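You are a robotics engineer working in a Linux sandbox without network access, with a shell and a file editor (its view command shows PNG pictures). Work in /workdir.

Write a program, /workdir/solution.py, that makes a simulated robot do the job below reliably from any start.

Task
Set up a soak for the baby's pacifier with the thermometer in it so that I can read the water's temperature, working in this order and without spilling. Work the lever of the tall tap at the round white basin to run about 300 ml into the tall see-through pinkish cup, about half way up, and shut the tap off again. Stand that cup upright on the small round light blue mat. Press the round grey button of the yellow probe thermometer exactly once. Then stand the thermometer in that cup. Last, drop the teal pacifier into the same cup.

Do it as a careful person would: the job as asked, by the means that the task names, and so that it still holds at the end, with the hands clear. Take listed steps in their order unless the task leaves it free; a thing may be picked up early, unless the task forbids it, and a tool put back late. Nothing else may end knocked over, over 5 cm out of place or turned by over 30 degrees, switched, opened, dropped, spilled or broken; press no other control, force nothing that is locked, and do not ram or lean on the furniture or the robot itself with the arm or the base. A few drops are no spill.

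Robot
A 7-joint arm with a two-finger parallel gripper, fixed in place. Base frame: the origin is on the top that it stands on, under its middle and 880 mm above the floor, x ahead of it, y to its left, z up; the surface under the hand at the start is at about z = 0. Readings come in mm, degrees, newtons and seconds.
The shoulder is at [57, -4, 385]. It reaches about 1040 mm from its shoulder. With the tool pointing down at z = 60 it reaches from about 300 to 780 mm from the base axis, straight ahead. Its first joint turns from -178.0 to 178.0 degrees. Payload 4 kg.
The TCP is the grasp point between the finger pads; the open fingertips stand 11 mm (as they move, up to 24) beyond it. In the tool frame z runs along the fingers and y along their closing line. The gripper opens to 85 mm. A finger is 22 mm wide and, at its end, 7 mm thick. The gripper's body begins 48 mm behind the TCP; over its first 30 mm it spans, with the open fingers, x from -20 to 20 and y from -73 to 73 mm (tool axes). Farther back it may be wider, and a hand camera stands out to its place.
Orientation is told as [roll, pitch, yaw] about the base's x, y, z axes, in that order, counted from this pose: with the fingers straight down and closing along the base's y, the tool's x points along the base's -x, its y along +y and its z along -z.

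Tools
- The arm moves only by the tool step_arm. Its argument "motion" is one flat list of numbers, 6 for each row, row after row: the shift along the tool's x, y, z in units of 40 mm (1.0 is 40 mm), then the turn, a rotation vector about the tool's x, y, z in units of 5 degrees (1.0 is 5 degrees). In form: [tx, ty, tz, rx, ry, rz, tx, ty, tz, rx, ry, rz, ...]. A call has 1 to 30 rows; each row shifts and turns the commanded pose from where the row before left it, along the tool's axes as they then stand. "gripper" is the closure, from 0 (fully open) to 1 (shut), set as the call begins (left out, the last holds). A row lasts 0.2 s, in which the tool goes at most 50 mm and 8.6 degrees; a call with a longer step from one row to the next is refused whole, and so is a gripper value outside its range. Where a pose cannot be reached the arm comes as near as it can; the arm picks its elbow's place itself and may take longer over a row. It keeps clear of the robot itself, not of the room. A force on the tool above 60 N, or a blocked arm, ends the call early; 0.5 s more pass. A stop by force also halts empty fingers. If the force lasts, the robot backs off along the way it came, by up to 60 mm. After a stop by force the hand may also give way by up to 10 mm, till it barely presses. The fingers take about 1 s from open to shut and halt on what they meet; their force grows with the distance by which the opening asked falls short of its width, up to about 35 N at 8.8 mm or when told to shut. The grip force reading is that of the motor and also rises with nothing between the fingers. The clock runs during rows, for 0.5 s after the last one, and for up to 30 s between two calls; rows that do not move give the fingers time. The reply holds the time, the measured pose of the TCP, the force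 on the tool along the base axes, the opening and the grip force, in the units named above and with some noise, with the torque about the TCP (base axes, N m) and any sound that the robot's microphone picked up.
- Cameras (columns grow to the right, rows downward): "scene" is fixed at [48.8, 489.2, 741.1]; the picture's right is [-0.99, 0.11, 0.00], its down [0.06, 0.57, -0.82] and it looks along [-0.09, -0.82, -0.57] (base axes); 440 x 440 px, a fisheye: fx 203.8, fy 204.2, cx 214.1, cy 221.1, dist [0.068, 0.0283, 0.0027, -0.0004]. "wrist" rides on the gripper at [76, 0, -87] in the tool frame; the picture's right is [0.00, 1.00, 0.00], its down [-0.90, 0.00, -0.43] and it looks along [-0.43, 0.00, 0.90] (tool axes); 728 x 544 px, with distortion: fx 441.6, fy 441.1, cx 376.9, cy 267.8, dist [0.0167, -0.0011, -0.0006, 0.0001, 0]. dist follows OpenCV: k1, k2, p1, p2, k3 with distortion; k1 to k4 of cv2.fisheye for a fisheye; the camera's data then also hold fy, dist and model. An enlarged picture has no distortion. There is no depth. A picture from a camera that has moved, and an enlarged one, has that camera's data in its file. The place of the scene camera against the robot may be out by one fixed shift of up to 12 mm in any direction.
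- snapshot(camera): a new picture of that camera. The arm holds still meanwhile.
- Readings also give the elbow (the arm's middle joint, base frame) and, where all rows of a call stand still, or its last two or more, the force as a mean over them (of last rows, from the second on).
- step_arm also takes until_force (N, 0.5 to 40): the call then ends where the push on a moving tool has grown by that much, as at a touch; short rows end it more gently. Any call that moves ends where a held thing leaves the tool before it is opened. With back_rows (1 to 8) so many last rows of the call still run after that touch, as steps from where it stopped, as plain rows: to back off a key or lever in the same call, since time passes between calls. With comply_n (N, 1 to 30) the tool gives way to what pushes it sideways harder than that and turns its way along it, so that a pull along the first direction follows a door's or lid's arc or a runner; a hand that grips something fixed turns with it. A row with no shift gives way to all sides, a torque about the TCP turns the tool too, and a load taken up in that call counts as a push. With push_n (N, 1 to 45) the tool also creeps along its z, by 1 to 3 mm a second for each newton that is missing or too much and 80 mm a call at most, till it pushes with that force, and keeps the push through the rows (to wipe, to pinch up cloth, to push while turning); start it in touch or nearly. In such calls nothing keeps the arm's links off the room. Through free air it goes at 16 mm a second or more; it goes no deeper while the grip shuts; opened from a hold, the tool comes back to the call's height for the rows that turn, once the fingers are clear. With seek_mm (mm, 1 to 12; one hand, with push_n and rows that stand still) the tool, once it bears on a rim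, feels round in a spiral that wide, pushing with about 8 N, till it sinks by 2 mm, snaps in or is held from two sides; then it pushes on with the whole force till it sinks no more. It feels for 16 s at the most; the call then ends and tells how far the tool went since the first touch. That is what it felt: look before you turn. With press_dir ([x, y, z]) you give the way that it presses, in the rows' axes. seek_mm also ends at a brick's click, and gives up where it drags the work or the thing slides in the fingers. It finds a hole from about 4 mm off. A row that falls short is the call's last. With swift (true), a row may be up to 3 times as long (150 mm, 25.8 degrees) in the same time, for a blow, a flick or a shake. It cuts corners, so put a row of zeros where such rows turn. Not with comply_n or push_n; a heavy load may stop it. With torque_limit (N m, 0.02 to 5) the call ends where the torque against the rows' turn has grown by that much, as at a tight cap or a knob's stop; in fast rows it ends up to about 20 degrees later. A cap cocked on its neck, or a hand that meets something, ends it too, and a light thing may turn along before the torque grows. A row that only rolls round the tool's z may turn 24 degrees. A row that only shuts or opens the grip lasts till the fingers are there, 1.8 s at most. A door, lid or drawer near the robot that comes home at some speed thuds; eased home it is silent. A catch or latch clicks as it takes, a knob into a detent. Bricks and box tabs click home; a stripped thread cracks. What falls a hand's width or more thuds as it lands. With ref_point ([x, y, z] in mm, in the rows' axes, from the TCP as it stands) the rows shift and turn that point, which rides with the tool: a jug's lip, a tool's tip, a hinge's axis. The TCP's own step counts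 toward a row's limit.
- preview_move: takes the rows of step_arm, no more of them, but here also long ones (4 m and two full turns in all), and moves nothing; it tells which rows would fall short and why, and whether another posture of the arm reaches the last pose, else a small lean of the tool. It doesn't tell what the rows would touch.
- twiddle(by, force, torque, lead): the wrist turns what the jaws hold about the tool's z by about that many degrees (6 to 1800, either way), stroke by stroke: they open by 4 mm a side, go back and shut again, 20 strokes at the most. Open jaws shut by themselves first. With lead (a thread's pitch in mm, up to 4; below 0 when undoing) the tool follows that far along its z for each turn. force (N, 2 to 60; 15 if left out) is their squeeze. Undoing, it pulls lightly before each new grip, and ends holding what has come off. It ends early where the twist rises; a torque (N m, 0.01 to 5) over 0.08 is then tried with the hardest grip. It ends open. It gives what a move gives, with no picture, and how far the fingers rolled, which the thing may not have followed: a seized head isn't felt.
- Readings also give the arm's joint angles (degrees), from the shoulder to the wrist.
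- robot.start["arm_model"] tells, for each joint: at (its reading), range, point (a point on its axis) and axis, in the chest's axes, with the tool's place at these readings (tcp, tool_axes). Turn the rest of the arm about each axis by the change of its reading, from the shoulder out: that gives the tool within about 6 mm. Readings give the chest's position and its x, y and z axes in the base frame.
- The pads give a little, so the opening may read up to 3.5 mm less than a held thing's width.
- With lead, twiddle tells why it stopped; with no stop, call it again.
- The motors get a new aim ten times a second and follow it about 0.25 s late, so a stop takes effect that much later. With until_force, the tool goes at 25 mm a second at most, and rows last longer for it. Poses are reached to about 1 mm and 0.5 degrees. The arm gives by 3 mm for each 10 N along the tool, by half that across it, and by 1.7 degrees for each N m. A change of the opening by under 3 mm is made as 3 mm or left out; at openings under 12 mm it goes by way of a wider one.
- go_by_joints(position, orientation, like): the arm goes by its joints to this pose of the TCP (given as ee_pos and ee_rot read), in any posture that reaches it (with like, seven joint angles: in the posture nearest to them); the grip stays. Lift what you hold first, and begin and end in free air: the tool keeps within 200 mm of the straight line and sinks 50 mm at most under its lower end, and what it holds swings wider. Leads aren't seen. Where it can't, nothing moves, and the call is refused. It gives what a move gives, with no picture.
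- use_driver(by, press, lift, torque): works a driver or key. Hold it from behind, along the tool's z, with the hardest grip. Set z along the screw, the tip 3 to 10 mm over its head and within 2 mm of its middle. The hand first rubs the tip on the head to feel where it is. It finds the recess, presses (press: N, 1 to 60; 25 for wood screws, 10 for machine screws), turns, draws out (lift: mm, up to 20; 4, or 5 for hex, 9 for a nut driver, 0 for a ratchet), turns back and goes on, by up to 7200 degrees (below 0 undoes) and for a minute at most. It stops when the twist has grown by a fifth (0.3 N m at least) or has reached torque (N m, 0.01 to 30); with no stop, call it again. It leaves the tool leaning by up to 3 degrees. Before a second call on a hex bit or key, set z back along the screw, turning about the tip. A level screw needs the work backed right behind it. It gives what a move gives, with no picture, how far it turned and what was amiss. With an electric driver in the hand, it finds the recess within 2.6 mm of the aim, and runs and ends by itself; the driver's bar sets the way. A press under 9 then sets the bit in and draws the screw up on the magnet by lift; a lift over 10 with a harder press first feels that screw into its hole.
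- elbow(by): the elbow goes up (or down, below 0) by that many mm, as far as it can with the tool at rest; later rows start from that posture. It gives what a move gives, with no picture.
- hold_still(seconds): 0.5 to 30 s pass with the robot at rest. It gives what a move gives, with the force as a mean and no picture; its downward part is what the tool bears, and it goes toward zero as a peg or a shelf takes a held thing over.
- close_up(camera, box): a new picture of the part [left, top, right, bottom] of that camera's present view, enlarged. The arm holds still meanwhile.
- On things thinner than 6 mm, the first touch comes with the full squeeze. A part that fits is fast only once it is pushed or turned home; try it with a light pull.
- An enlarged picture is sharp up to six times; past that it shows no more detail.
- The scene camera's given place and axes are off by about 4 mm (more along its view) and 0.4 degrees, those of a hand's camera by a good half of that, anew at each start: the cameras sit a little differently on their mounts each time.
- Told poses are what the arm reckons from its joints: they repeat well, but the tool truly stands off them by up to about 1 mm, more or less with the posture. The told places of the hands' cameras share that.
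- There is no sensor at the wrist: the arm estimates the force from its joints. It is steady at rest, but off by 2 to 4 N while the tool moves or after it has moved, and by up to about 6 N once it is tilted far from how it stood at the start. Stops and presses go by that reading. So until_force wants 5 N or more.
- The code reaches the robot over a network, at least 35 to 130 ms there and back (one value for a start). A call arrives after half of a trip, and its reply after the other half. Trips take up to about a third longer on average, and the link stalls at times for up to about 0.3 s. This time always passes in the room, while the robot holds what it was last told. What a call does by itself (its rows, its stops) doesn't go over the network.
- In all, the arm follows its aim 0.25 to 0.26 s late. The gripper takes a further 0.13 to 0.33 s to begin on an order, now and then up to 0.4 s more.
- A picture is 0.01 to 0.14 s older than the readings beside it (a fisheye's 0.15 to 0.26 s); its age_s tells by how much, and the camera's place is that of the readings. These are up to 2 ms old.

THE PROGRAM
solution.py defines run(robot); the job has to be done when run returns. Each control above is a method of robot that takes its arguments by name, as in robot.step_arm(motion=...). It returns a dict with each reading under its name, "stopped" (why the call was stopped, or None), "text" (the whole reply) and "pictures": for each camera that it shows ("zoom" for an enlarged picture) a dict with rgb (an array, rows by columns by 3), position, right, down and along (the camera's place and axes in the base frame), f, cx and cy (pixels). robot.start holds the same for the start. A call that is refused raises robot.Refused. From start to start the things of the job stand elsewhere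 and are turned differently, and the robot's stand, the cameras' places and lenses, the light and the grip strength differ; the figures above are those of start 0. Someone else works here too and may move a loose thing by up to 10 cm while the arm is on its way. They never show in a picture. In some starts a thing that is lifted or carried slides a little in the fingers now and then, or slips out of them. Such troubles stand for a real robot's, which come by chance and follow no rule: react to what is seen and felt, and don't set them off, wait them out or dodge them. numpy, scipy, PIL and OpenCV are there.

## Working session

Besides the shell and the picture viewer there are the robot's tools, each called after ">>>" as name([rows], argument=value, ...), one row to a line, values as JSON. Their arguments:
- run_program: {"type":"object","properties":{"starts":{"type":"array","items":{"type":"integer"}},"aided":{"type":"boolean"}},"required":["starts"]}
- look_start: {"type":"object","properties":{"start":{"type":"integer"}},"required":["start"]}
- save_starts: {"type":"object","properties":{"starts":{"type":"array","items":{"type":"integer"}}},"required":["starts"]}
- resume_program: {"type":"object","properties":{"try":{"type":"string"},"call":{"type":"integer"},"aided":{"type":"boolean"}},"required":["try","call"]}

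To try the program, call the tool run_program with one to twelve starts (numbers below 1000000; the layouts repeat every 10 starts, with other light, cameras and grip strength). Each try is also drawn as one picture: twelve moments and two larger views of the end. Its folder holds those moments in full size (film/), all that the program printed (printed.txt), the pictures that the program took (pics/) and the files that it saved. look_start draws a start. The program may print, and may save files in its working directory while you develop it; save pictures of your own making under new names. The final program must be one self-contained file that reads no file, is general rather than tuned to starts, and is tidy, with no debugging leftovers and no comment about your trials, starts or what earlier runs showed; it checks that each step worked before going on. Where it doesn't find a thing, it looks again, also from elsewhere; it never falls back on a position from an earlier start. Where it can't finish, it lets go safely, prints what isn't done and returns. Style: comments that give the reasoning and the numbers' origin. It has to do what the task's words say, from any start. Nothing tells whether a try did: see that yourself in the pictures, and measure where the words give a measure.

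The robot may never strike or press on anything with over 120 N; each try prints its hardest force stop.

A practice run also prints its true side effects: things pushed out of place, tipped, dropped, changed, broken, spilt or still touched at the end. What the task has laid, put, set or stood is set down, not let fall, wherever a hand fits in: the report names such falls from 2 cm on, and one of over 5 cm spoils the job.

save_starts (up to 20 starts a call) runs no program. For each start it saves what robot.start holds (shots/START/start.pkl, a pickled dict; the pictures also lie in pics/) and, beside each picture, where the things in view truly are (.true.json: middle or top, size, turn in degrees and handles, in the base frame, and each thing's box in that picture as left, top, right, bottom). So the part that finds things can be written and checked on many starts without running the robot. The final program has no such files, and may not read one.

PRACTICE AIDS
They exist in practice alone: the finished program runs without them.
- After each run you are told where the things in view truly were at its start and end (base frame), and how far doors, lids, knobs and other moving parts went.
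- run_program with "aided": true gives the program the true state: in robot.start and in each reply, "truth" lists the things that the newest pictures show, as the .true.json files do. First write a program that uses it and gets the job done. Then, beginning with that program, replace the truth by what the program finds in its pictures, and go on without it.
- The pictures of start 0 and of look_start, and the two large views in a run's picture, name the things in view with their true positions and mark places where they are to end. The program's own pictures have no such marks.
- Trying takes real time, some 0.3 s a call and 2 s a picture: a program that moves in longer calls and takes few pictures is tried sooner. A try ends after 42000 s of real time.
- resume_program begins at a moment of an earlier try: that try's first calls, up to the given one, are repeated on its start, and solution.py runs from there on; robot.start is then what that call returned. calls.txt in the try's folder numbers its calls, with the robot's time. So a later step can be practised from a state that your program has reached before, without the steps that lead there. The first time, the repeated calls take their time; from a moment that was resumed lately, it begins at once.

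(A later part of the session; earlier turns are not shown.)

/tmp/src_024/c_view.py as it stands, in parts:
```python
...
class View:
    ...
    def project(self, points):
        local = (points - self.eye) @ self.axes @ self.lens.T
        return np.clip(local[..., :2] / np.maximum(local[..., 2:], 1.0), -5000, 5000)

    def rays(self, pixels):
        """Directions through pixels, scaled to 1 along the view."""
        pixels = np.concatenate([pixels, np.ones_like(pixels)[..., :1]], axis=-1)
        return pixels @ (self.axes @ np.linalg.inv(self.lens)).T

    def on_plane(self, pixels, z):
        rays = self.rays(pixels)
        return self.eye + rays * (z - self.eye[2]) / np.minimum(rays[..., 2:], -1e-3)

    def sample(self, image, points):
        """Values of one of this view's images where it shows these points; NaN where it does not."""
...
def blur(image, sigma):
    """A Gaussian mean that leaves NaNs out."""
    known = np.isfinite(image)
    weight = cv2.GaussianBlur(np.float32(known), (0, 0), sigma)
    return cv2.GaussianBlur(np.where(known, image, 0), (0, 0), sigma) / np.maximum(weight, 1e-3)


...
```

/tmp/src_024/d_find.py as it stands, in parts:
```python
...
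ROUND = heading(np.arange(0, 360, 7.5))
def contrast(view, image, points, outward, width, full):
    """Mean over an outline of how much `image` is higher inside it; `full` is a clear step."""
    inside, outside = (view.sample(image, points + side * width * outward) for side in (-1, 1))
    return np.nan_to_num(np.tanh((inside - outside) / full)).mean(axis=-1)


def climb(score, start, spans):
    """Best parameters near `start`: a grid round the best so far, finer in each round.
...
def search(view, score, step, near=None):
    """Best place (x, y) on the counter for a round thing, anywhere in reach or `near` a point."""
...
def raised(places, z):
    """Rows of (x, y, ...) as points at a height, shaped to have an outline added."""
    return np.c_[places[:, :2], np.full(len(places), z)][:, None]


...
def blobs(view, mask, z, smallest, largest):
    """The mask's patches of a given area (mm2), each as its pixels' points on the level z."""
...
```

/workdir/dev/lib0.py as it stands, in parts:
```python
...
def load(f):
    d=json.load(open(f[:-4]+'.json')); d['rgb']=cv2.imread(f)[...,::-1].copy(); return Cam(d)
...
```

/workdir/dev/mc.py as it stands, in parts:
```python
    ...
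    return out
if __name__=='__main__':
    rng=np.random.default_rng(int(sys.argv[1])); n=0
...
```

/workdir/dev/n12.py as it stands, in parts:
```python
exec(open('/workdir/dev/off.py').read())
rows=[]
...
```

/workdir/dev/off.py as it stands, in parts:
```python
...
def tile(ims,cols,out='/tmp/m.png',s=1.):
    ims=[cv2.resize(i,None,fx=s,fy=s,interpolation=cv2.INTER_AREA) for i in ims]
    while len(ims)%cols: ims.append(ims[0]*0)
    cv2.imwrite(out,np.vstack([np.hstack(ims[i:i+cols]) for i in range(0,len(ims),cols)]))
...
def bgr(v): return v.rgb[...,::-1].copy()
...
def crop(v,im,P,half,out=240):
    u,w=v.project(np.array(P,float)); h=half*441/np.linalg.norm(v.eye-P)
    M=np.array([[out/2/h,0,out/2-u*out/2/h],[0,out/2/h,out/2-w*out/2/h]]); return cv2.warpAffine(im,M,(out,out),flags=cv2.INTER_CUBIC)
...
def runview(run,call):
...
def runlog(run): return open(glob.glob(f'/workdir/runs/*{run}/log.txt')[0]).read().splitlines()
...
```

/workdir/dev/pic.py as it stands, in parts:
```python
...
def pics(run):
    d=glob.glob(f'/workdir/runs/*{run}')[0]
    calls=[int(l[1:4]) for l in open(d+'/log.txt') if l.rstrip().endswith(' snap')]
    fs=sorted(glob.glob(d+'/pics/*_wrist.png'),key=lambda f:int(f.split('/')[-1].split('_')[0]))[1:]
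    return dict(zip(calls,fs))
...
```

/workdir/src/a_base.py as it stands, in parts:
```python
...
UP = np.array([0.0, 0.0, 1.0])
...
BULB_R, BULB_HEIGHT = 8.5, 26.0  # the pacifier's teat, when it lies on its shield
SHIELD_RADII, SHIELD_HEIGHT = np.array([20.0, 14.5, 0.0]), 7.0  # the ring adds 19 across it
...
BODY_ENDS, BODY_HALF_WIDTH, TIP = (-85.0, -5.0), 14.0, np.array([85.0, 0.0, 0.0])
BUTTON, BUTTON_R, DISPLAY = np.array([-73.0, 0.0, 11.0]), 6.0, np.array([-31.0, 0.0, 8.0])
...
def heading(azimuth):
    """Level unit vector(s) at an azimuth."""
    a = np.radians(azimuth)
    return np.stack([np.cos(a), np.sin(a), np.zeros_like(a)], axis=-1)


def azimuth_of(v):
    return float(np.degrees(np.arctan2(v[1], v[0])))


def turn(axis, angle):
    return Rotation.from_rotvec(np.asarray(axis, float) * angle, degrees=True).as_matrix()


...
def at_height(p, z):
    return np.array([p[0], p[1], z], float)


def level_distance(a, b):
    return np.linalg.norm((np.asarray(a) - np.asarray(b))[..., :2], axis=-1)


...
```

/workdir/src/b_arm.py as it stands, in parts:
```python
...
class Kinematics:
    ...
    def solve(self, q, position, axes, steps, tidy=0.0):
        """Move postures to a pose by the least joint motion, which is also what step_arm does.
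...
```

>>> run_program(starts=[130,131,134,135])

```text
start 130: the program ran to its end; ended at 765 s after 361 calls; force stops 0; side effects: none; picture: runs/029_start130/film.png
truly, at the start (base frame, mm): measuring cup middle [739.0, 50.0, 68.0], turned -91.0 degrees; drip mat middle [627.0, -34.0, 2.0], turned -73.0 degrees; probe thermometer start button middle [333.0, -18.0, 16.0], slid to -0.0 (shut 0.0, open 2.0); probe thermometer middle [274.0, -62.0, 7.0], turned -143.0 degrees; pacifier middle [681.0, -234.0, 17.0], turned 180.0 degrees; lens solution bottle middle [237.0, -514.0, 546.0], turned -162.0 degrees; toothpaste tube middle [358.0, -549.0, 558.0], turned 174.0 degrees; worn toothbrush head middle [210.0, -313.0, 186.0], turned 180.0 degrees; toothpaste tube middle [456.0, -589.0, 558.0], turned 169.0 degrees; lens solution bottle middle [238.0, -592.0, 546.0], turned 168.0 degrees; ultrasonic cleaner lid middle [400.0, -414.0, 106.0], turned to -0.0 degrees (shut 0.0, open 105.0); electric toothbrush start button middle [210.0, -299.0, 100.0], slid to -0.0 (shut 0.0, open 2.0); ultrasonic cleaner start button middle [340.0, -332.0, 53.0], slid to -0.0 (shut 0.0, open 3.0); battery cover middle [615.0, -418.0, 162.0], turned to -0.0 degrees (shut 0.0, open 120.0); electric toothbrush middle [210.0, -315.0, 83.0], turned 180.0 degrees; ultrasonic cleaner plug middle [360.0, -626.0, 210.0], turned 180.0 degrees
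truly, at the end (base frame, mm): measuring cup middle [625.0, -36.0, 72.0], turned -84.0 degrees; drip mat middle [627.0, -34.0, 2.0], turned -73.0 degrees; probe thermometer start button middle [312.0, -23.0, 14.0], slid to -0.0 (shut 0.0, open 2.0); probe thermometer middle [283.0, -91.0, 14.0], turned -106.0 degrees; pacifier middle [681.0, -234.0, 17.0], turned 180.0 degrees; battery cover middle [615.0, -418.0, 162.0], turned to -0.0 degrees (shut 0.0, open 120.0); gold bangle middle [520.0, -225.0, 9.0], turned 180.0 degrees; jewelry dish middle [480.0, -225.0, 7.0], turned 180.0 degrees; battery middle [540.0, -310.0, 25.0], turned 180.0 degrees; automatic soap dispenser middle [615.0, -369.0, 85.0], turned 180.0 degrees; rechargeable battery middle [580.0, -330.0, 25.0], turned 180.0 degrees; silver brooch middle [440.0, -250.0, 11.0], turned 180.0 degrees
truly, parts that move: probe thermometer start button slides from 0 (shut) to 2 (open) mm: -0 at the start, -0 to -0 on the way, -0 at the end; ultrasonic cleaner lid turns from 0 (shut) to 105 (open) degrees: -0 at the start, -0 to -0 on the way, -0 at the end; electric toothbrush start button slides from 0 (shut) to 2 (open) mm: -0 at the start, -0 to -0 on the way, -0 at the end; ultrasonic cleaner start button slides from 0 (shut) to 3 (open) mm: -0 at the start, -0 to -0 on the way, -0 at the end; battery cover turns from 0 (shut) to 120 (open) degrees: -0 at the start, -0 to -0 on the way, -0 at the end; toothpaste tube lid turns from 0 (shut) to 150 (open) degrees: -0 at the start, -0 to -0 on the way, -0 at the end; counter tap turns from 0 (shut) to 45 (open) degrees: 0 at the start, 0 to 12.9 on the way, 0 at the end; nail care drawer slides from 0 (shut) to 380 (open) mm: 0 at the start, 0 to 0 on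 the way, 0 at the end
The cup holds about 299 ml.
Trying to stand the thermometer in the cup: the thermometer has slipped out of the fingers.
Trying to stand the thermometer in the cup: the arm was stopped on its way (the held thing left the tool; the commanded pose is now the measured one).
Trying to stand the thermometer in the cup: the thermometer was not found.
Trying to stand the thermometer in the cup: the thermometer was not found.
Trying to stand the thermometer in the cup: the thermometer was not found.
Trying to stand the thermometer in the cup: the thermometer was not found.
Not done: stand the thermometer in the cup; drop the pacifier into the cup.

start 131: the program ran to its end; ended at 1326 s after 573 calls; force stops 0; side effects: none; picture: runs/029_start131/film.png
truly, at the start (base frame, mm): measuring cup middle [641.0, 59.0, 68.0], turned 63.0 degrees; drip mat middle [533.0, -153.0, 2.0], turned -123.0 degrees; probe thermometer start button middle [425.0, 86.0, 16.0], slid to -0.0 (shut 0.0, open 2.0); probe thermometer middle [441.0, 15.0, 7.0], turned -77.0 degrees; pacifier middle [555.0, -60.0, 17.0], turned 70.0 degrees; gold bangle middle [420.0, -225.0, 9.0], turned 180.0 degrees
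truly, at the end (base frame, mm): measuring cup middle [531.0, -152.0, 72.0], turned 19.0 degrees; drip mat middle [533.0, -153.0, 2.0], turned -123.0 degrees; probe thermometer start button middle [546.0, -182.0, 163.0], slid to -0.0 (shut 0.0, open 2.0); probe thermometer middle [540.0, -173.0, 90.0], turned 119.0 degrees; pacifier middle [324.0, -69.0, 20.0], turned -143.0 degrees; gold bangle middle [420.0, -225.0, 9.0], turned 180.0 degrees
truly, parts that move: probe thermometer start button slides from 0 (shut) to 2 (open) mm: -0 at the start, -0 to -0 on the way, -0 at the end; battery cover turns from 0 (shut) to 120 (open) degrees: -0 at the start, -0 to -0 on the way, -0 at the end; counter tap turns from 0 (shut) to 45 (open) degrees: 0 at the start, 0 to 13.5 on the way, 0 at the end; ultrasonic cleaner lid turns from 0 (shut) to 105 (open) degrees: -0 at the start, -0 to -0 on the way, -0 at the end; ultrasonic cleaner start button slides from 0 (shut) to 3 (open) mm: -0 at the start, -0 to -0 on the way, -0 at the end; electric toothbrush start button slides from 0 (shut) to 2 (open) mm: -0 at the start, -0 to -0 on the way, -0 at the end; nail care drawer slides from 0 (shut) to 380 (open) mm: 0 at the start, 0 to 0 on the way, 0 at the end; tweezers leg turns from 0 (shut) to 6 (open) degrees: -0 at the start, -0 to -0 on the way, -0 at the end
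The cup holds about 309 ml.
Trying to stand the thermometer in the cup: the thermometer has slipped out of the fingers.
Trying to drop the pacifier into the cup: the pacifier has slipped out of the fingers.
Trying to drop the pacifier into the cup: the pacifier was not found.
Trying to drop the pacifier into the cup: the pacifier was not found.
Trying to drop the pacifier into the cup: the pacifier was not found.
Trying to drop the pacifier into the cup: the pacifier was not found.
Trying to drop the pacifier into the cup: the pacifier was not found.
Not done: drop the pacifier into the cup.

start 134: the program ran to its end; ended at 1119 s after 566 calls; force stops 0; side effects: none; picture: runs/029_start134/film.png
truly, at the start (base frame, mm): measuring cup middle [814.0, 48.0, 68.0], turned -161.0 degrees; drip mat middle [516.0, 42.0, 2.0], turned 167.0 degrees; probe thermometer start button middle [373.0, 13.0, 16.0], slid to -0.0 (shut 0.0, open 2.0); probe thermometer middle [377.0, -60.0, 7.0], turned -87.0 degrees; pacifier middle [754.0, -435.0, 17.0], turned -55.0 degrees; worn toothbrush head middle [210.0, -313.0, 186.0], turned 180.0 degrees; ultrasonic cleaner lid middle [400.0, -414.0, 106.0], turned to -0.0 degrees (shut 0.0, open 105.0); battery cover middle [615.0, -418.0, 162.0], turned to -0.0 degrees (shut 0.0, open 120.0); ultrasonic cleaner start button middle [340.0, -332.0, 53.0], slid to -0.0 (shut 0.0, open 3.0); electric toothbrush middle [210.0, -315.0, 83.0], turned 180.0 degrees; ultrasonic cleaner plug middle [360.0, -626.0, 210.0], turned 180.0 degrees
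truly, at the end (base frame, mm): measuring cup middle [521.0, 46.0, 72.0], turned 174.0 degrees; drip mat middle [516.0, 42.0, 2.0], turned 167.0 degrees; probe thermometer start button middle [538.0, 17.0, 153.0], slid to -0.0 (shut 0.0, open 2.0); probe thermometer middle [526.0, 39.0, 84.0], turned 120.0 degrees; pacifier middle [708.0, -427.0, 20.0], turned -163.0 degrees; battery cover middle [615.0, -418.0, 162.0], turned to -0.0 degrees (shut 0.0, open 120.0); toothpaste tube lid middle [457.0, -513.0, 483.0], turned to -0.0 degrees (shut 0.0, open 150.0); gold bangle middle [520.0, -225.0, 9.0], turned 180.0 degrees; toothpaste tube middle [457.0, -514.0, 558.0], turned -171.0 degrees
truly, parts that move: probe thermometer start button slides from 0 (shut) to 2 (open) mm: -0 at the start, -0 to -0 on the way, -0 at the end; ultrasonic cleaner lid turns from 0 (shut) to 105 (open) degrees: -0 at the start, -0 to -0 on the way, -0 at the end; battery cover turns from 0 (shut) to 120 (open) degrees: -0 at the start, -0 to -0 on the way, -0 at the end; ultrasonic cleaner start button slides from 0 (shut) to 3 (open) mm: -0 at the start, -0 to -0 on the way, -0 at the end; toothpaste tube lid turns from 0 (shut) to 150 (open) degrees: -0 at the start, -0 to -0 on the way, -0 at the end; counter tap turns from 0 (shut) to 45 (open) degrees: 0 at the start, 0 to 13.2 on the way, 0 at the end; electric toothbrush start button slides from 0 (shut) to 2 (open) mm: -0 at the start, -0 to -0 on the way, -0 at the end; nail care drawer slides from 0 (shut) to 380 (open) mm: 0 at the start, 0 to 0 on the way, 0 at the end
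The cup holds about 305 ml.
Trying to stand the thermometer in the cup: the thermometer has slipped out of the fingers.
Trying to drop the pacifier into the cup: the pacifier has slipped out of the fingers.
Trying to drop the pacifier into the cup: the pacifier was not found.
Trying to drop the pacifier into the cup: the pacifier was not found.
Trying to drop the pacifier into the cup: the pacifier was not found.
Trying to drop the pacifier into the cup: the pacifier was not found.
Trying to drop the pacifier into the cup: the pacifier was not found.
Not done: drop the pacifier into the cup.

start 135: the program ran to its end; ended at 1258 s after 582 calls; force stops 0; side effects: none; picture: runs/029_start135/film.png
truly, at the start (base frame, mm): measuring cup middle [354.0, 432.0, 68.0], turned 168.0 degrees; drip mat middle [600.0, 307.0, 2.0], turned 151.0 degrees; probe thermometer start button middle [284.0, 195.0, 16.0], slid to -0.0 (shut 0.0, open 2.0); probe thermometer middle [224.0, 154.0, 7.0], turned -146.0 degrees; pacifier middle [449.0, 288.0, 17.0], turned -72.0 degrees
truly, at the end (base frame, mm): measuring cup middle [598.0, 304.0, 72.0], turned 156.0 degrees; drip mat middle [600.0, 307.0, 2.0], turned 151.0 degrees; probe thermometer start button middle [627.0, 321.0, 153.0], slid to -0.0 (shut 0.0, open 2.0); probe thermometer middle [605.0, 308.0, 84.0], turned -150.0 degrees; pacifier middle [467.0, 318.0, 20.0], turned -146.0 degrees; battery cover middle [730.0, 140.0, 162.0], turned to -0.0 degrees (shut 0.0, open 120.0); automatic soap dispenser middle [696.0, 174.0, 85.0], turned -135.0 degrees; rechargeable battery middle [643.0, 177.0, 25.0], turned -135.0 degrees; battery middle [601.0, 163.0, 25.0], turned -135.0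 degrees; gold bangle middle [527.0, 209.0, 9.0], turned -135.0 degrees; jewelry dish middle [499.0, 180.0, 7.0], turned -135.0 degrees; silver brooch middle [490.0, 134.0, 11.0], turned -135.0 degrees; ultrasonic cleaner lid middle [576.0, -10.0, 106.0], turned to -0.0 degrees (shut 0.0, open 105.0); ultrasonic cleaner middle [566.0, 0.0, 50.0], turned -135.0 degrees; ultrasonic cleaner start button middle [475.0, 6.0, 53.0], slid to -0.0 (shut 0.0, open 3.0); dental retainer middle [403.0, 81.0, 5.0], turned -115.0 degrees
truly, parts that move: probe thermometer start button slides from 0 (shut) to 2 (open) mm: -0 at the start, -0 to -0 on the way, -0 at the end; battery cover turns from 0 (shut) to 120 (open) degrees: -0 at the start, -0 to -0 on the way, -0 at the end; counter tap turns from 0 (shut) to 45 (open) degrees: 0 at the start, 0 to 12.7 on the way, 0 at the end; ultrasonic cleaner lid turns from 0 (shut) to 105 (open) degrees: -0 at the start, -0 to -0 on the way, -0 at the end; ultrasonic cleaner start button slides from 0 (shut) to 3 (open) mm: -0 at the start, -0 to -0 on the way, -0 at the end; electric toothbrush start button slides from 0 (shut) to 2 (open) mm: -0 at the start, -0 to -0 on the way, -0 at the end; tweezers leg turns from 0 (shut) to 6 (open) degrees: -0 at the start, -0 to -0 on the way, -0 at the end; water flosser dial turns from 0 (shut) to 180 (open) degrees: 0 at the start, 0 to 0 on the way, 0 at the end
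The cup holds about 300 ml.
Trying to stand the thermometer in the cup: the thermometer has slipped out of the fingers.
Trying to drop the pacifier into the cup: the pacifier has slipped out of the fingers.
Trying to drop the pacifier into the cup: the fingers met something on their way to the pacifier.
Trying to drop the pacifier into the cup: the pacifier was never where it had just been seen.
Trying to drop the pacifier into the cup: the fingers closed to 0 mm, so not on the pacifier.
Trying to drop the pacifier into the cup: the fingers met something on their way to the pacifier.
Trying to drop the pacifier into the cup: the arm has no clear way to the pacifier.
Not done: drop the pacifier into the cup.
```

```bash
cd /workdir; for r in 029_start130 029_start131 029_start134 029_start135; do echo == $r; grep -n "FORCED\|find_pacifier\|find_thermometer\|FAILED" runs/$r/log.txt | awk -F: '{$1="";print}' | sed 's/  */ /g' | awk '/FORCED/{f=1} f' | cut -c1-130 | head -${N:-24}; done
```

```text
== 029_start130
 [131 296.4] FORCED DROP thermometer [333.2 -20.2 78.6]
 [134 301.3] < lower_thermometer FAILED the thermometer has slipped out of the fingers
 [134 301.3] < stand_thermometer FAILED the thermometer has slipped out of the fingers
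 [145 315.8] < find_thermometer S([262.5 -74.9 7. ], 0.90, 219.3) 
 [148 319.8] < find_thermometer S([262.1 -78.3 7. ], 0.95, 220.0) 
 [154 328.0] < reach FAILED the arm was stopped on its way (the held thing left the tool; the commanded pose is now the measured o
 [154 328.0] < locate FAILED the arm was stopped on its way (the held thing left the tool; the commanded pose is now the measured 
 [154 328.0] < cup_still_on_mat FAILED the arm was stopped on its way (the held thing left the tool; the commanded pose is now the
 [154 328.0] < lower_thermometer FAILED the arm was stopped on its way (the held thing left the tool; the commanded pose is now th
 [154 328.0] < stand_thermometer FAILED the arm was stopped on its way (the held thing left the tool; the commanded pose is now th
 [165 348.1] < find_thermometer S([281.3 -92.7 7. ], 0.40, 250.5) 
 [167 353.4] < find_thermometer S([276.8 -93.8 7. ], 0.40, 257.8) 
 [169 362.7] < find_thermometer S([278.3 -89.3 7. ], 0.38, 257.9) 
 [171 368.0] < find_thermometer S([ 504.8 -178.7 7. ], 0.21, 111.3) 
 [173 370.9] < find_thermometer S([ 619.6 -325.1 7. ], 0.18, 81.6) 
 [175 373.4] < find_thermometer S([279.3 -87.4 7. ], 0.38, 256.0) 
 [178 381.6] < find_thermometer S([ 508.7 -169.5 7. ], 0.23, 86.3) 
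 [180 385.6] < find_thermometer S([283. -91.4 7. ], 0.43, 249.6) 
 [183 391.9] < find_thermometer S([ 566.1 -261.7 7. ], 0.23, 338.2) 
 [185 394.9] < find_thermometer S([ 479.5 -263. 7. ], 0.24, 240.8) 
 [187 399.1] < find_thermometer S([ 580.9 -214.5 7. ], 0.28, -3.6) 
 [189 402.1] < find_thermometer S([278.2 -87. 7. ], 0.40, 256.2) 
 [191 406.6] < find_thermometer S([ 472.7 -219.9 7. ], 0.22, 172.9) 
 [193 409.4] < find_thermometer S([ 602.5 -461.6 7. ], 0.32, 263.9) 
== 029_start131
 [129 293.8] FORCED DROP thermometer [426.3 87.1 78.9]
 [132 298.7] < lower_thermometer FAILED the thermometer has slipped out of the fingers
 [132 298.7] < stand_thermometer FAILED the thermometer has slipped out of the fingers
 [143 315.8] < find_thermometer S([452.8 24. 7. ], 0.97, 325.3) 
 [146 322.0] < find_thermometer S([455.1 22.9 7. ], 0.88, 323.7) 
 [177 384.3] < find_pacifier S([547. -58.4 26. ], 0.91, 66.2) 
 [181 397.8] < find_pacifier S([548.6 -57.2 26. ], 0.70, 81.8) 
 [187 406.3] FORCED DROP pacifier [555.6 -46.5 130.3]
 [190 411.2] < lower_pacifier FAILED the pacifier has slipped out of the fingers
 [190 411.2] < drop_pacifier FAILED the pacifier has slipped out of the fingers
 [204 432.4] < find_pacifier S([0. 0. 0.], 0.00, 0.0) 
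 [206 438.1] < find_pacifier S([0. 0. 0.], 0.00, 0.0) 
 [209 449.0] < find_pacifier S([0. 0. 0.], 0.00, 0.0) 
 [211 455.1] < find_pacifier S([331.4 -77.9 26. ], 0.67, 32.4) 
 [213 458.0] < find_pacifier S([0. 0. 0.], 0.00, 0.0) 
 [215 465.9] < find_pacifier S([0. 0. 0.], 0.00, 0.0) 
 [218 473.8] < find_pacifier S([0. 0. 0.], 0.00, 0.0) 
 [221 483.4] < find_pacifier S([0. 0. 0.], 0.00, 0.0) 
 [223 486.5] < find_pacifier S([0. 0. 0.], 0.00, 0.0) 
 [225 489.4] < find_pacifier S([0. 0. 0.], 0.00, 0.0) 
 [227 492.7] < find_pacifier S([0. 0. 0.], 0.00, 0.0) 
 [230 499.1] < find_pacifier S([0. 0. 0.], 0.00, 0.0) 
 [232 502.3] < find_pacifier S([0. 0. 0.], 0.00, 0.0) 
 [234 505.7] < find_pacifier S([0. 0. 0.], 0.00, 0.0) 
== 029_start134
 [155 352.1] FORCED DROP thermometer [371.6 15.8 128.2]
 [158 356.7] < lower_thermometer FAILED the thermometer has slipped out of the fingers
 [158 356.7] < stand_thermometer FAILED the thermometer has slipped out of the fingers
 [168 372.4] < find_thermometer S([363. -38.5 7. ], 0.81, 62.0) 
 [171 377.6] < find_thermometer S([365. -34.5 7. ], 0.93, 63.4) 
 [203 444.1] < find_pacifier S([ 761. -428.1 26. ], 0.91, 124.8) 
 [217 476.4] < find_pacifier S([ 761.3 -429.8 26. ], 0.96, -55.3) 
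 [223 485.3] FORCED DROP pacifier [ 744.6 -424.3 131.7]
 [226 490.5] < lower_pacifier FAILED the pacifier has slipped out of the fingers
 [226 490.5] < drop_pacifier FAILED the pacifier has slipped out of the fingers
 [241 518.3] < find_pacifier S([0. 0. 0.], 0.00, 0.0) 
 [243 520.8] < find_pacifier S([0. 0. 0.], 0.00, 0.0) 
 [245 526.6] < find_pacifier S([0. 0. 0.], 0.00, 0.0) 
 [247 531.6] < find_pacifier S([0. 0. 0.], 0.00, 0.0) 
 [249 534.5] < find_pacifier S([0. 0. 0.], 0.00, 0.0) 
 [251 536.9] < find_pacifier S([0. 0. 0.], 0.00, 0.0) 
 [254 544.7] < find_pacifier S([0. 0. 0.], 0.00, 0.0) 
 [256 548.7] < find_pacifier S([0. 0. 0.], 0.00, 0.0) 
 [259 555.0] < find_pacifier S([0. 0. 0.], 0.00, 0.0) 
 [261 558.6] < find_pacifier S([0. 0. 0.], 0.00, 0.0) 
 [263 563.5] < find_pacifier S([0. 0. 0.], 0.00, 0.0) 
 [265 566.4] < find_pacifier S([0. 0. 0.], 0.00, 0.0) 
 [267 570.6] < find_pacifier S([0. 0. 0.], 0.00, 0.0) 
 [269 573.3] < find_pacifier S([0. 0. 0.], 0.00, 0.0) 
== 029_start135
 [131 303.9] FORCED DROP thermometer [284. 195.7 78.1]
 [134 309.0] < lower_thermometer FAILED the thermometer has slipped out of the fingers
 [134 309.0] < stand_thermometer FAILED the thermometer has slipped out of the fingers
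 [145 326.8] < find_thermometer S([213.3 121.5 7. ], 0.80, 179.6) 
 [148 330.9] < find_thermometer S([210.6 118. 7. ], 0.88, 183.7) 
 [180 382.9] < find_pacifier S([458.3 291.3 26. ], 0.92, 105.6) 
 [184 395.6] < find_pacifier S([458.1 290.7 26. ], 0.90, 113.4) 
 [190 404.4] FORCED DROP pacifier [459. 292.5 128.3]
 [193 410.0] < lower_pacifier FAILED the pacifier has slipped out of the fingers
 [193 410.0] < drop_pacifier FAILED the pacifier has slipped out of the fingers
 [207 432.0] < find_pacifier S([0. 0. 0.], 0.00, 0.0) 
 [209 437.5] < find_pacifier S([0. 0. 0.], 0.00, 0.0) 
 [212 448.4] < find_pacifier S([0. 0. 0.], 0.00, 0.0) 
 [214 454.1] < find_pacifier S([502.5 126.7 26. ], 0.67, -0.1) 
 [216 457.3] < find_pacifier S([463.2 302.7 26. ], 0.56, 1.0) 
 [220 467.3] < find_pacifier S([0. 0. 0.], 0.00, 0.0) 
 [224 472.9] < find_pacifier S([0. 0. 0.], 0.00, 0.0) 
 [226 478.7] < find_pacifier S([0. 0. 0.], 0.00, 0.0) 
 [229 489.4] < find_pacifier S([0. 0. 0.], 0.00, 0.0) 
 [231 494.9] < find_pacifier S([0. 0. 0.], 0.00, 0.0) 
 [233 497.6] < find_pacifier S([465.8 312.7 26. ], 0.95, 6.0) 
 [235 501.7] < find_pacifier S([0. 0. 0.], 0.00, 0.0) 
 [237 507.4] < find_pacifier S([0. 0. 0.], 0.00, 0.0) 
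 [240 518.0] < find_pacifier S([0. 0. 0.], 0.00, 0.0) 
```

```bash
cd /workdir; cat > dev/p1.py <<'E'
exec(open('/workdir/dev/off.py').read())
def sheet(run,calls,P,half,out=240):
    ims=[]
    for c in calls:
        try: v=runview(run,c)
        except Exception as e: continue
        u=v.project(np.array(P,float))
        if not (20<u[0]<708 and 20<u[1]<520): continue
        im=crop(v,bgr(v),P,half,out); d=v.eye-P
        cv2.putText(im,'%d az%.0f sl%.0f d%.0f'%(c,azimuth_of(-d),np.degrees(np.arctan2(np.hypot(*d[:2]),d[2])),np.linalg.norm(d)),(2,12),0,0.42,(0,0,255),1); ims.append(im)
    return ims
if __name__=='__main__':
    ims=[]
    for run,P,a in (('029_start131',(324,-69,15),200),('029_start134',(708,-427,15),230),('029_start135',(467,318,15),197)):
        cs=[c for c in pics(run) if a<c<a+90]; ims+=sheet(run,cs,P,45)[:10]
    tile(ims,6)
    ims=sheet('029_start130',[c for c in pics('029_start130') if 155<c<215],(283,-91,14),100,360)[:12]; tile(ims,4,'/tmp/m2.png')
E
python dev/p1.py
```

```text
(no output)
```

View /tmp/m.png

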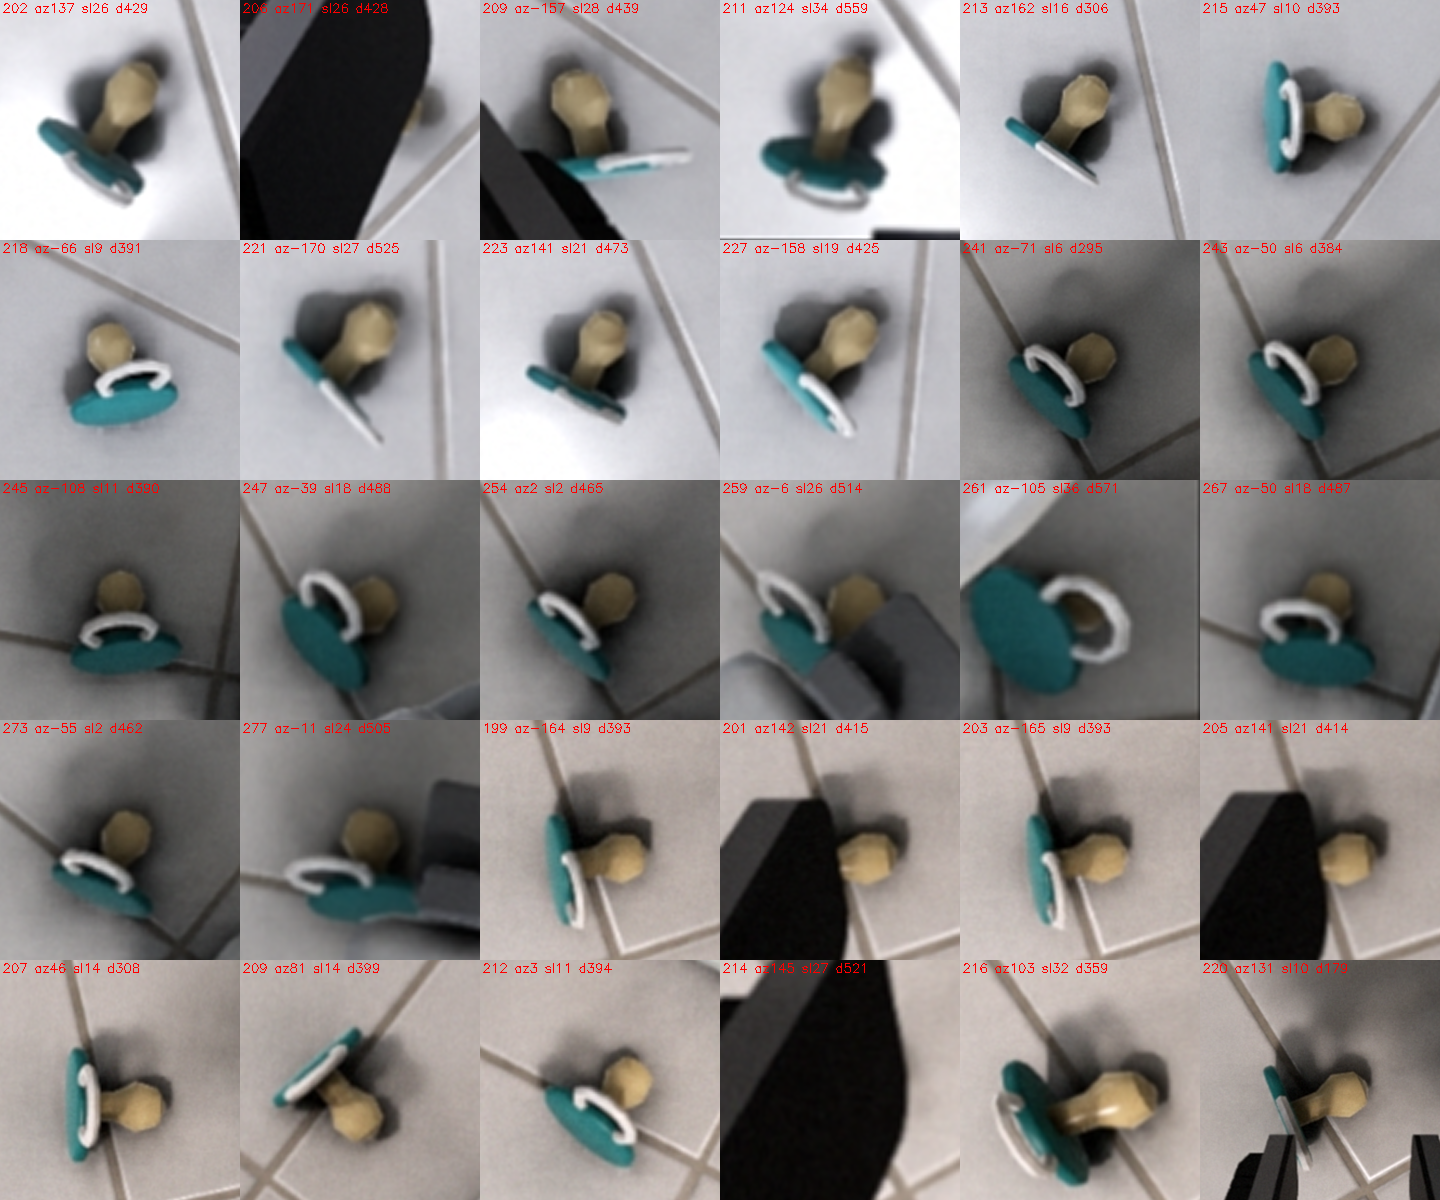

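View /tmp/m2.png

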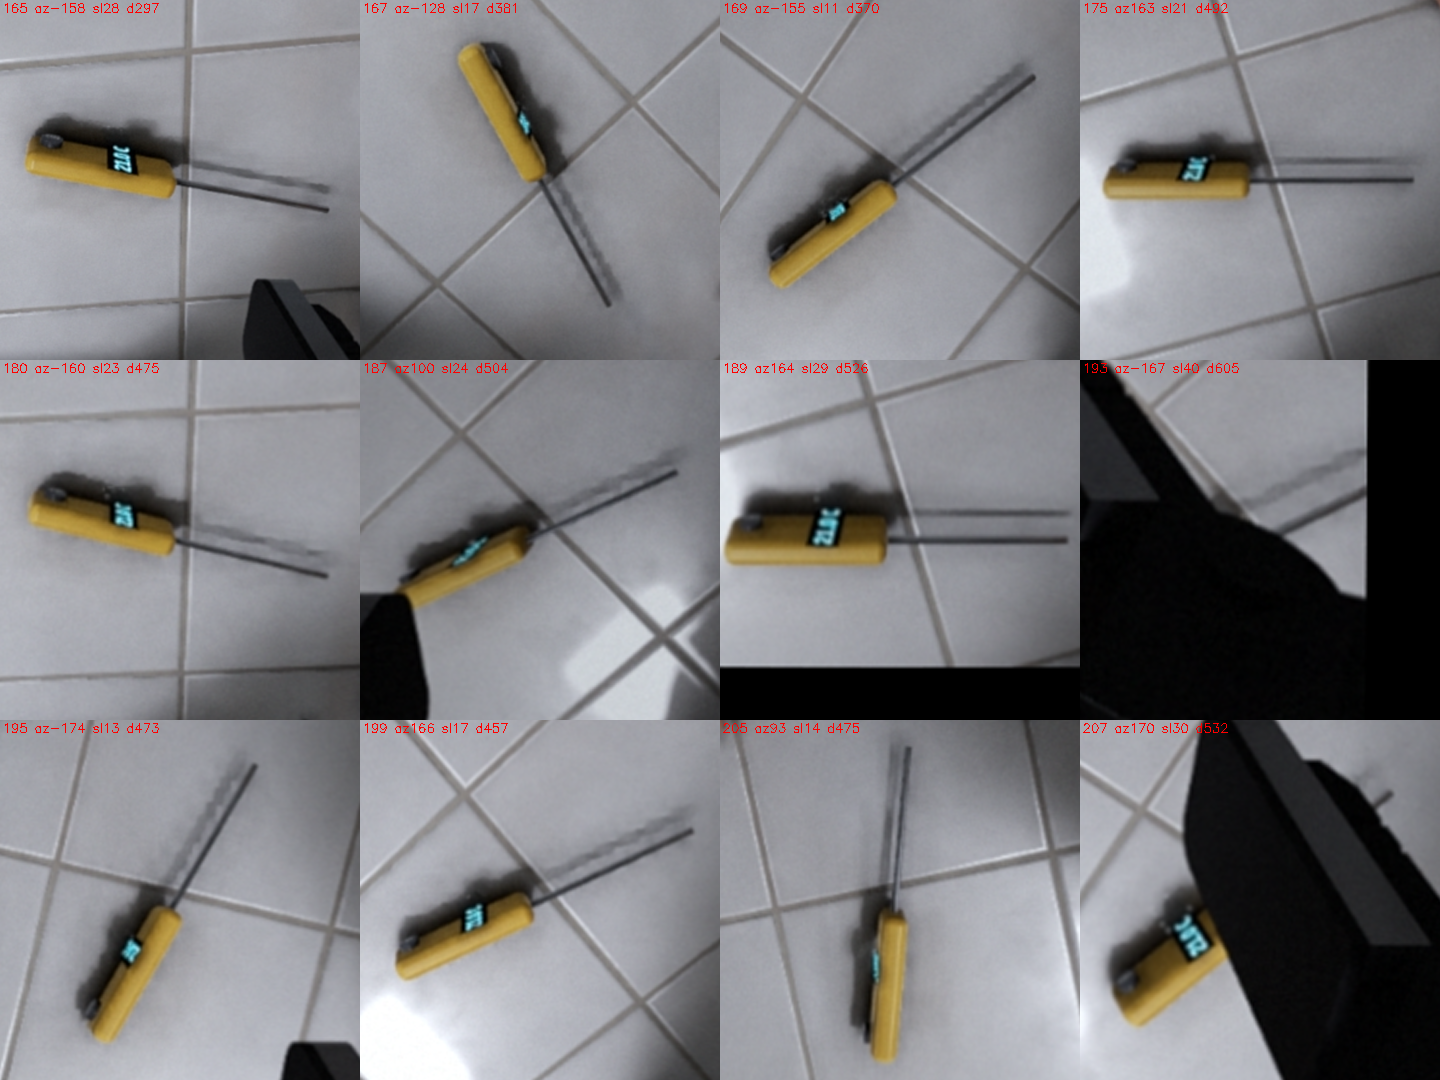

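```bash
cd /workdir; cat > dev/p2.py <<'E'
exec(open('/workdir/dev/off.py').read())
def tri(rays):
    A=sum(np.eye(3)-np.outer(d,d) for e,d in rays); b=sum((np.eye(3)-np.outer(d,d))@e for e,d in rays); p=np.linalg.solve(A,b)
    return p,[round(float(np.linalg.norm(np.cross(p-e,d))),1) for e,d in rays]
for run,P,cs in (('029_start131',(324,-69,15),(202,211,213,215,218,221,223,227)),('029_start134',(708,-427,15),(241,243,245,247,254,267,273)),('029_start135',(467,318,15),(199,207,209,212,216))):
    P=np.array(P,float); rb=[];rs=[]
    for c in cs:
        v=runview(run,c); u=v.project(P); R=40*441/np.linalg.norm(v.eye-P)
        yy,xx=np.mgrid[:544,:728]; m=np.hypot(xx-u[0],yy-u[1])<R
        teal=(blur(v.red,1.0)+0*v.light<-0.45)&m; cream=(blur(v.blue,1.0)<-0.16)&(v.red>-0.1)&m
        dt=cv2.GaussianBlur(cv2.distanceTransform(np.uint8(cream),cv2.DIST_L2,5),(0,0),1); k=np.unravel_index(dt.argmax(),dt.shape)
        s=np.linalg.norm(v.eye-P)/441
        d=v.rays(np.array([k[1],k[0]],float)); rb.append((v.eye,d/np.linalg.norm(d)))
        r,cc=np.nonzero(teal); d=v.rays(np.array([cc.mean(),r.mean()])); rs.append((v.eye,d/np.linalg.norm(d)))
        print(run,c,'R %.1f cream %.0f teal %.0f parts %d'%(dt.max()*s,cream.sum()*s*s,teal.sum()*s*s,ndimage.label(teal)[1]))
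    b,eb=tri(rb); s,es=tri(rs); print(b,eb,s,es,level_distance(b,s),azimuth_of(s-b))
E
python dev/p2.py
```

```text
029_start131 202 R 8.2 cream 464 teal 81 parts 2
029_start131 211 R 8.2 cream 498 teal 241 parts 2
029_start131 213 R 7.7 cream 376 teal 54 parts 1
029_start131 215 R 7.4 cream 281 teal 196 parts 1
029_start131 218 R 6.5 cream 199 teal 418 parts 1
029_start131 221 R 8.4 cream 480 teal 82 parts 1
029_start131 223 R 7.7 cream 379 teal 40 parts 2
029_start131 227 R 7.8 cream 413 teal 155 parts 2
[329.  -71.9  11. ] [0.4, 1.5, 2.1, 0.3, 1.5, 1.3, 1.9, 2.0] [318.4 -51.5  10.7] [3.4, 3.4, 7.0, 3.8, 4.9, 4.0, 2.1, 1.6] 23.021098231540222 117.60110367170648
029_start134 241 R 7.5 cream 234 teal 325 parts 1
029_start134 243 R 7.4 cream 237 teal 303 parts 1
029_start134 245 R 6.6 cream 208 teal 398 parts 1
029_start134 247 R 6.0 cream 213 teal 573 parts 1
029_start134 254 R 7.5 cream 282 teal 150 parts 2
029_start134 267 R 5.3 cream 185 teal 600 parts 1
029_start134 273 R 7.5 cream 275 teal 183 parts 2
[ 707.1 -431.2   12. ] [0.4, 0.3, 2.2, 1.9, 1.3, 1.1, 1.4] [ 701.  -409.8   11.2] [0.9, 0.9, 1.5, 0.7, 2.1, 1.5, 1.1] 22.26125818957143 105.90230457808867
029_start135 199 R 8.2 cream 364 teal 163 parts 1
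029_start135 207 R 8.1 cream 332 teal 145 parts 1
029_start135 209 R 8.0 cream 401 teal 26 parts 2
029_start135 212 R 7.6 cream 253 teal 341 parts 1
029_start135 216 R 7.7 cream 662 teal 380 parts 1
[464.3 308.2   4.1] [0.8, 0.5, 0.2, 0.9, 0.8] [453.9 327.9  14.9] [1.4, 3.5, 6.6, 2.0, 2.8] 22.29801794643008 117.756896682122
```

```bash
cd /workdir; cat > dev/p3.py <<'E'
# data set of views with the known place of the pacifier / thermometer
exec(open('/workdir/dev/off.py').read())
out=[]
LY={'029_start131':((329,-71.9,8.5),117.6,190),'029_start134':((707.1,-431.2,8.5),105.9,226),'029_start135':((464.3,308.2,8.5),117.8,193)}
for d in sorted(glob.glob('/workdir/runs/02[489]_start1*')):
    run=d.split('/')[-1]; L=runlog(run); P=pics(run)
    def last(name,before):
        s=[l for l in L if 'find_'+name in l and l.startswith('[') and int(l[1:4])<=before]
        m=re.search(r'S\(\[(.*?)\], (.*?), (.*?)\)',s[-1]); return np.array(m.group(1).split(),float),float(m.group(3))
    tk=[int(l[1:4]) for l in L if '< take' in l and 'FAILED' not in l]
    def taken(name):
        a=[k for k,l in enumerate(L) if '> take ('+name in l]
        if not a: return None
        return next((int(l[1:4]) for l in L[a[0]:] if '< take' in l),None)
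    tp,tt=taken('pacifier'),taken('thermometer')
    for c in sorted(P):
        e=dict(run=run,call=c,pac=None,th=None)
        if tp and c<tp: e['pac']=(*last('pacifier',tp),0)
        if run in LY and LY[run][2]<c<(222 if run.endswith('135') else 300): e['pac']=(np.array(LY[run][0]),LY[run][1],1)
        if tt and c<tt: e['th']=(*last('thermometer',tt),0)
        if run=='029_start130' and 155<c<240: e['th']=(np.array([283,-91,14.]),-106.,1)
        if e['pac'] or e['th']: out.append(e)
pickle.dump(out,open('/workdir/dev/ds.pkl','wb')); print(len(out))
E
python dev/p3.py; cat dev/pic.py; du -sh runs; df -h /tmp | tail -1; free -g
```

```text
1272
# maps call numbers in log.txt to picture files
import glob,re,sys
def pics(run):
    d=glob.glob(f'/workdir/runs/*{run}')[0]
    calls=[int(l[1:4]) for l in open(d+'/log.txt') if l.rstrip().endswith(' snap')]
    fs=sorted(glob.glob(d+'/pics/*_wrist.png'),key=lambda f:int(f.split('/')[-1].split('_')[0]))[1:]
    return dict(zip(calls,fs))
if __name__=='__main__':
    m=pics(sys.argv[1]); print(' '.join(m[int(c)] for c in sys.argv[2:]))
2.6G	runs
/dev/vda        252G  4.2G   78G   6% /
               total        used        free      shared  buff/cache   available
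Mem:               3           0           3           0           0           3
Swap:              0           0           0
```

```bash
cd /workdir; cp -r src /tmp/src_029; cat > dev/p4.py <<'E'
exec(open('/workdir/dev/off.py').read())
old_pac,old_th=find_pacifier,find_thermometer
exec(open('/workdir/dev/new_find.py').read())
DS=pickle.load(open('/workdir/dev/ds.pkl','rb'))
part=int(sys.argv[1]); res=[]
for k,e in enumerate(DS):
    if k%2!=part: continue
    if len(sys.argv)>2 and not eval(sys.argv[2]): continue
    v=runview(e['run'],e['call']); r=dict(e)
    for key,o,n in (('pac',old_pac,find_pacifier),('th',old_th,find_thermometer)):
        if e[key] and key in os.environ.get('K','pac th'):
            u=v.project(e[key][0]); vis=bool(np.isfinite(v.sample(v.light,e[key][0][None]))[0])
            d=v.eye-e[key][0]
            r[key+'_r']=(vis,np.linalg.norm(d),np.degrees(np.arctan2(np.hypot(*d[:2]),d[2])),tuple(o(v)),tuple(n(v)))
    res.append(r)
pickle.dump(res,open(f'/tmp/res{part}.pkl','wb'))
E
cat > dev/new_find.py <<'E'
Sighting = namedtuple("Sighting", "place score angle roll", defaults=[0.0, 0.0])
BODY_HALF_THICKNESS=7.0
LYING_ROLL=105.0
def thermometer_score(view, origins, axes, roll, width):
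    def place(points):
        return origins[:, None] + np.asarray(points, float) @ axes.transpose(0, 2, 1)

    rolled = turn([1, 0, 0], roll)
    _, wide, high = np.abs(rolled @ [0, BODY_HALF_WIDTH, BODY_HALF_THICKNESS])
    side = [((u, v * wide, 0), (0, v, 0)) for u in (-80, -72, -64, -56, -48, -17, -10) for v in (-1, 1)]
    side += [((u, v * wide, 0), (d, 0, 0)) for u, d in zip(BODY_ENDS, (-1, 1)) for v in (-0.65, -0.35, 0.35, 0.65)]
    points, outward = place([s[0] for s in side]), place([s[1] for s in side]) - origins[:, None]
    facing = np.sum(outward * (view.eye - points), axis=-1, keepdims=True) > 0
    body = contrast(view, view.yellow, points + np.where(facing, -1, 1) * (high - 2) * UP, outward, width, 0.2)
    outward = ROUND[::4] @ rolled.T @ axes.transpose(0, 2, 1)
    edge = place([rolled @ (BUTTON - 2 * UP)]) + BUTTON_R * outward
    button = contrast(view, -view.yellow, edge, outward, min(width, 3), 0.2)
    rod = place([(u, 0, 0) for u in range(5, 80, 8)])
    probe = np.minimum(*(contrast(view, -view.light, rod + 3 * across, across, 3, 0.2)
                         for across in (axes[:, None, :, 1], -axes[:, None, :, 1])))
    return 0.7 * body + 0.2 * button + 0.1 * probe


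def find_thermometer(view, near=None):
    def fit(middle, roll):
        height = BODY_HALF_WIDTH if roll else BODY_HALF_THICKNESS

        def score(rows, width):  # rows hold the middle of the yellow body, which the pictures fix best
            axes = Rotation.from_euler("z", rows[:, 2:], degrees=True).as_matrix()
            origins = raised(rows, height)[:, 0] - np.mean(BODY_ENDS) * axes[..., 0]
            return thermometer_score(view, origins, axes, roll, width)

        rows = np.array([[*(middle + shift * heading(a))[:2], a] for a in range(0, 360, 10) for shift in (0, 9, 18)])
        row, strength = climb(score, rows[np.argmax(score(rows, 5))], [8, 8, 8])
        return Sighting(at_height(row, height) - np.mean(BODY_ENDS) * heading(row[2]), strength, row[2], roll)

    patches = [patch for least in (0.35, 0.12) for patch in blobs(view, view.yellow > least, 12, 400, 3500)]
    fits = [fit(patch.mean(axis=0), roll) for patch in patches for roll in (0, 90, -90)]
    global FITS; FITS=fits
    return max(fits, key=lambda fit: fit.score, default=Sighting(np.zeros(3), 0.0))

def find_pacifier(view, near=None):
    teal = np.float32(blur(view.red, 1.0) + 0 * view.light < -0.45)
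    cream = (blur(view.blue, 1.0) < -0.16) & (view.red > -0.1)
    angles = np.arange(0, 360, 5.0)
    fits = [Sighting(np.zeros(3), 0.0)]
    for patch in blobs(view, cream, BULB_HEIGHT, 70, 700):
        def score(places, width):
            return contrast(view, -view.blue, raised(places, BULB_HEIGHT) + BULB_R * ROUND, ROUND, 4, 0.15)
        middle, rim = climb(score, patch.mean(axis=0)[:2], [4, 4])
        best=[]
        for height, roll in ((BULB_HEIGHT, 0), (BULB_R, LYING_ROLL)):
            bulb = view.on_plane(view.project(at_height(middle, BULB_HEIGHT)), height)
            axes = Rotation.from_euler("ZX", [(a, roll) for a in angles], degrees=True).as_matrix().transpose(0, 2, 1)
            inside, outside = (np.nan_to_num(view.sample(teal, bulb + (k * SHIELD_RADII * ROUND - 22 * UP) @ axes)).mean(axis=1) for k in (0.7, 1.5))
            s=inside-outside
            best.append((s.max(),bulb,angles[s.argmax()],roll))
        b=max(best,key=lambda b:b[0])
        if b[0]>0.1: fits.append((b[1],rim,b[2],b[3],best[0][0],best[1][0]))
    return max(fits,key=lambda f:f[1])
E
time (python dev/p4.py 0 & python dev/p4.py 1; wait)
```

```text
Traceback (most recent call last):
  File "/workdir/dev/p4.py", line 14, in <module>
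    r[key+'_r']=(vis,np.linalg.norm(d),np.degrees(np.arctan2(np.hypot(*d[:2]),d[2])),tuple(o(v)),tuple(n(v)))
                                                                                           ~^^^
  File "/workdir/src/d_find.py", line 255, in find_thermometer
    fits.append(climb(score, rows[np.argmax(score(rows, 5))], [8, 8, 8]))
                                            ~~~~~^^^^^^^^^
  File "/workdir/src/d_find.py", line 247, in score
    return thermometer_score(view, raised(rows, 7)[:, 0] - np.mean(BODY_ENDS) * axes[..., 0], axes, width)
TypeError: thermometer_score() missing 1 required positional argument: 'width'
Traceback (most recent call last):
  File "/workdir/dev/p4.py", line 14, in <module>
    r[key+'_r']=(vis,np.linalg.norm(d),np.degrees(np.arctan2(np.hypot(*d[:2]),d[2])),tuple(o(v)),tuple(n(v)))
                                                                                           ~^^^
  File "/workdir/src/d_find.py", line 255, in find_thermometer
    fits.append(climb(score, rows[np.argmax(score(rows, 5))], [8, 8, 8]))
                                            ~~~~~^^^^^^^^^
  File "/workdir/src/d_find.py", line 247, in score
    return thermometer_score(view, raised(rows, 7)[:, 0] - np.mean(BODY_ENDS) * axes[..., 0], axes, width)
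TypeError: thermometer_score() missing 1 required positional argument: 'width'

real	0m2.038s
user	0m3.533s
sys	0m0.360s
```

```bash
cd /workdir; python - <<'E'
s=open('dev/p4.py').read()
s=s.replace("old_pac,old_th=find_pacifier,find_thermometer\n","OLD={}\nfor _f in sorted(glob.glob('/tmp/src_029/[a-x]_*.py')): exec(open(_f).read(),OLD)\nold_pac,old_th=OLD['find_pacifier'],OLD['find_thermometer']\n")
open('dev/p4.py','w').write(s)
E
export OMP_NUM_THREADS=1; time (python dev/p4.py 0 & python dev/p4.py 1; wait)
```

```text
real	7m1.414s
user	13m36.139s
sys	0m4.739s
```

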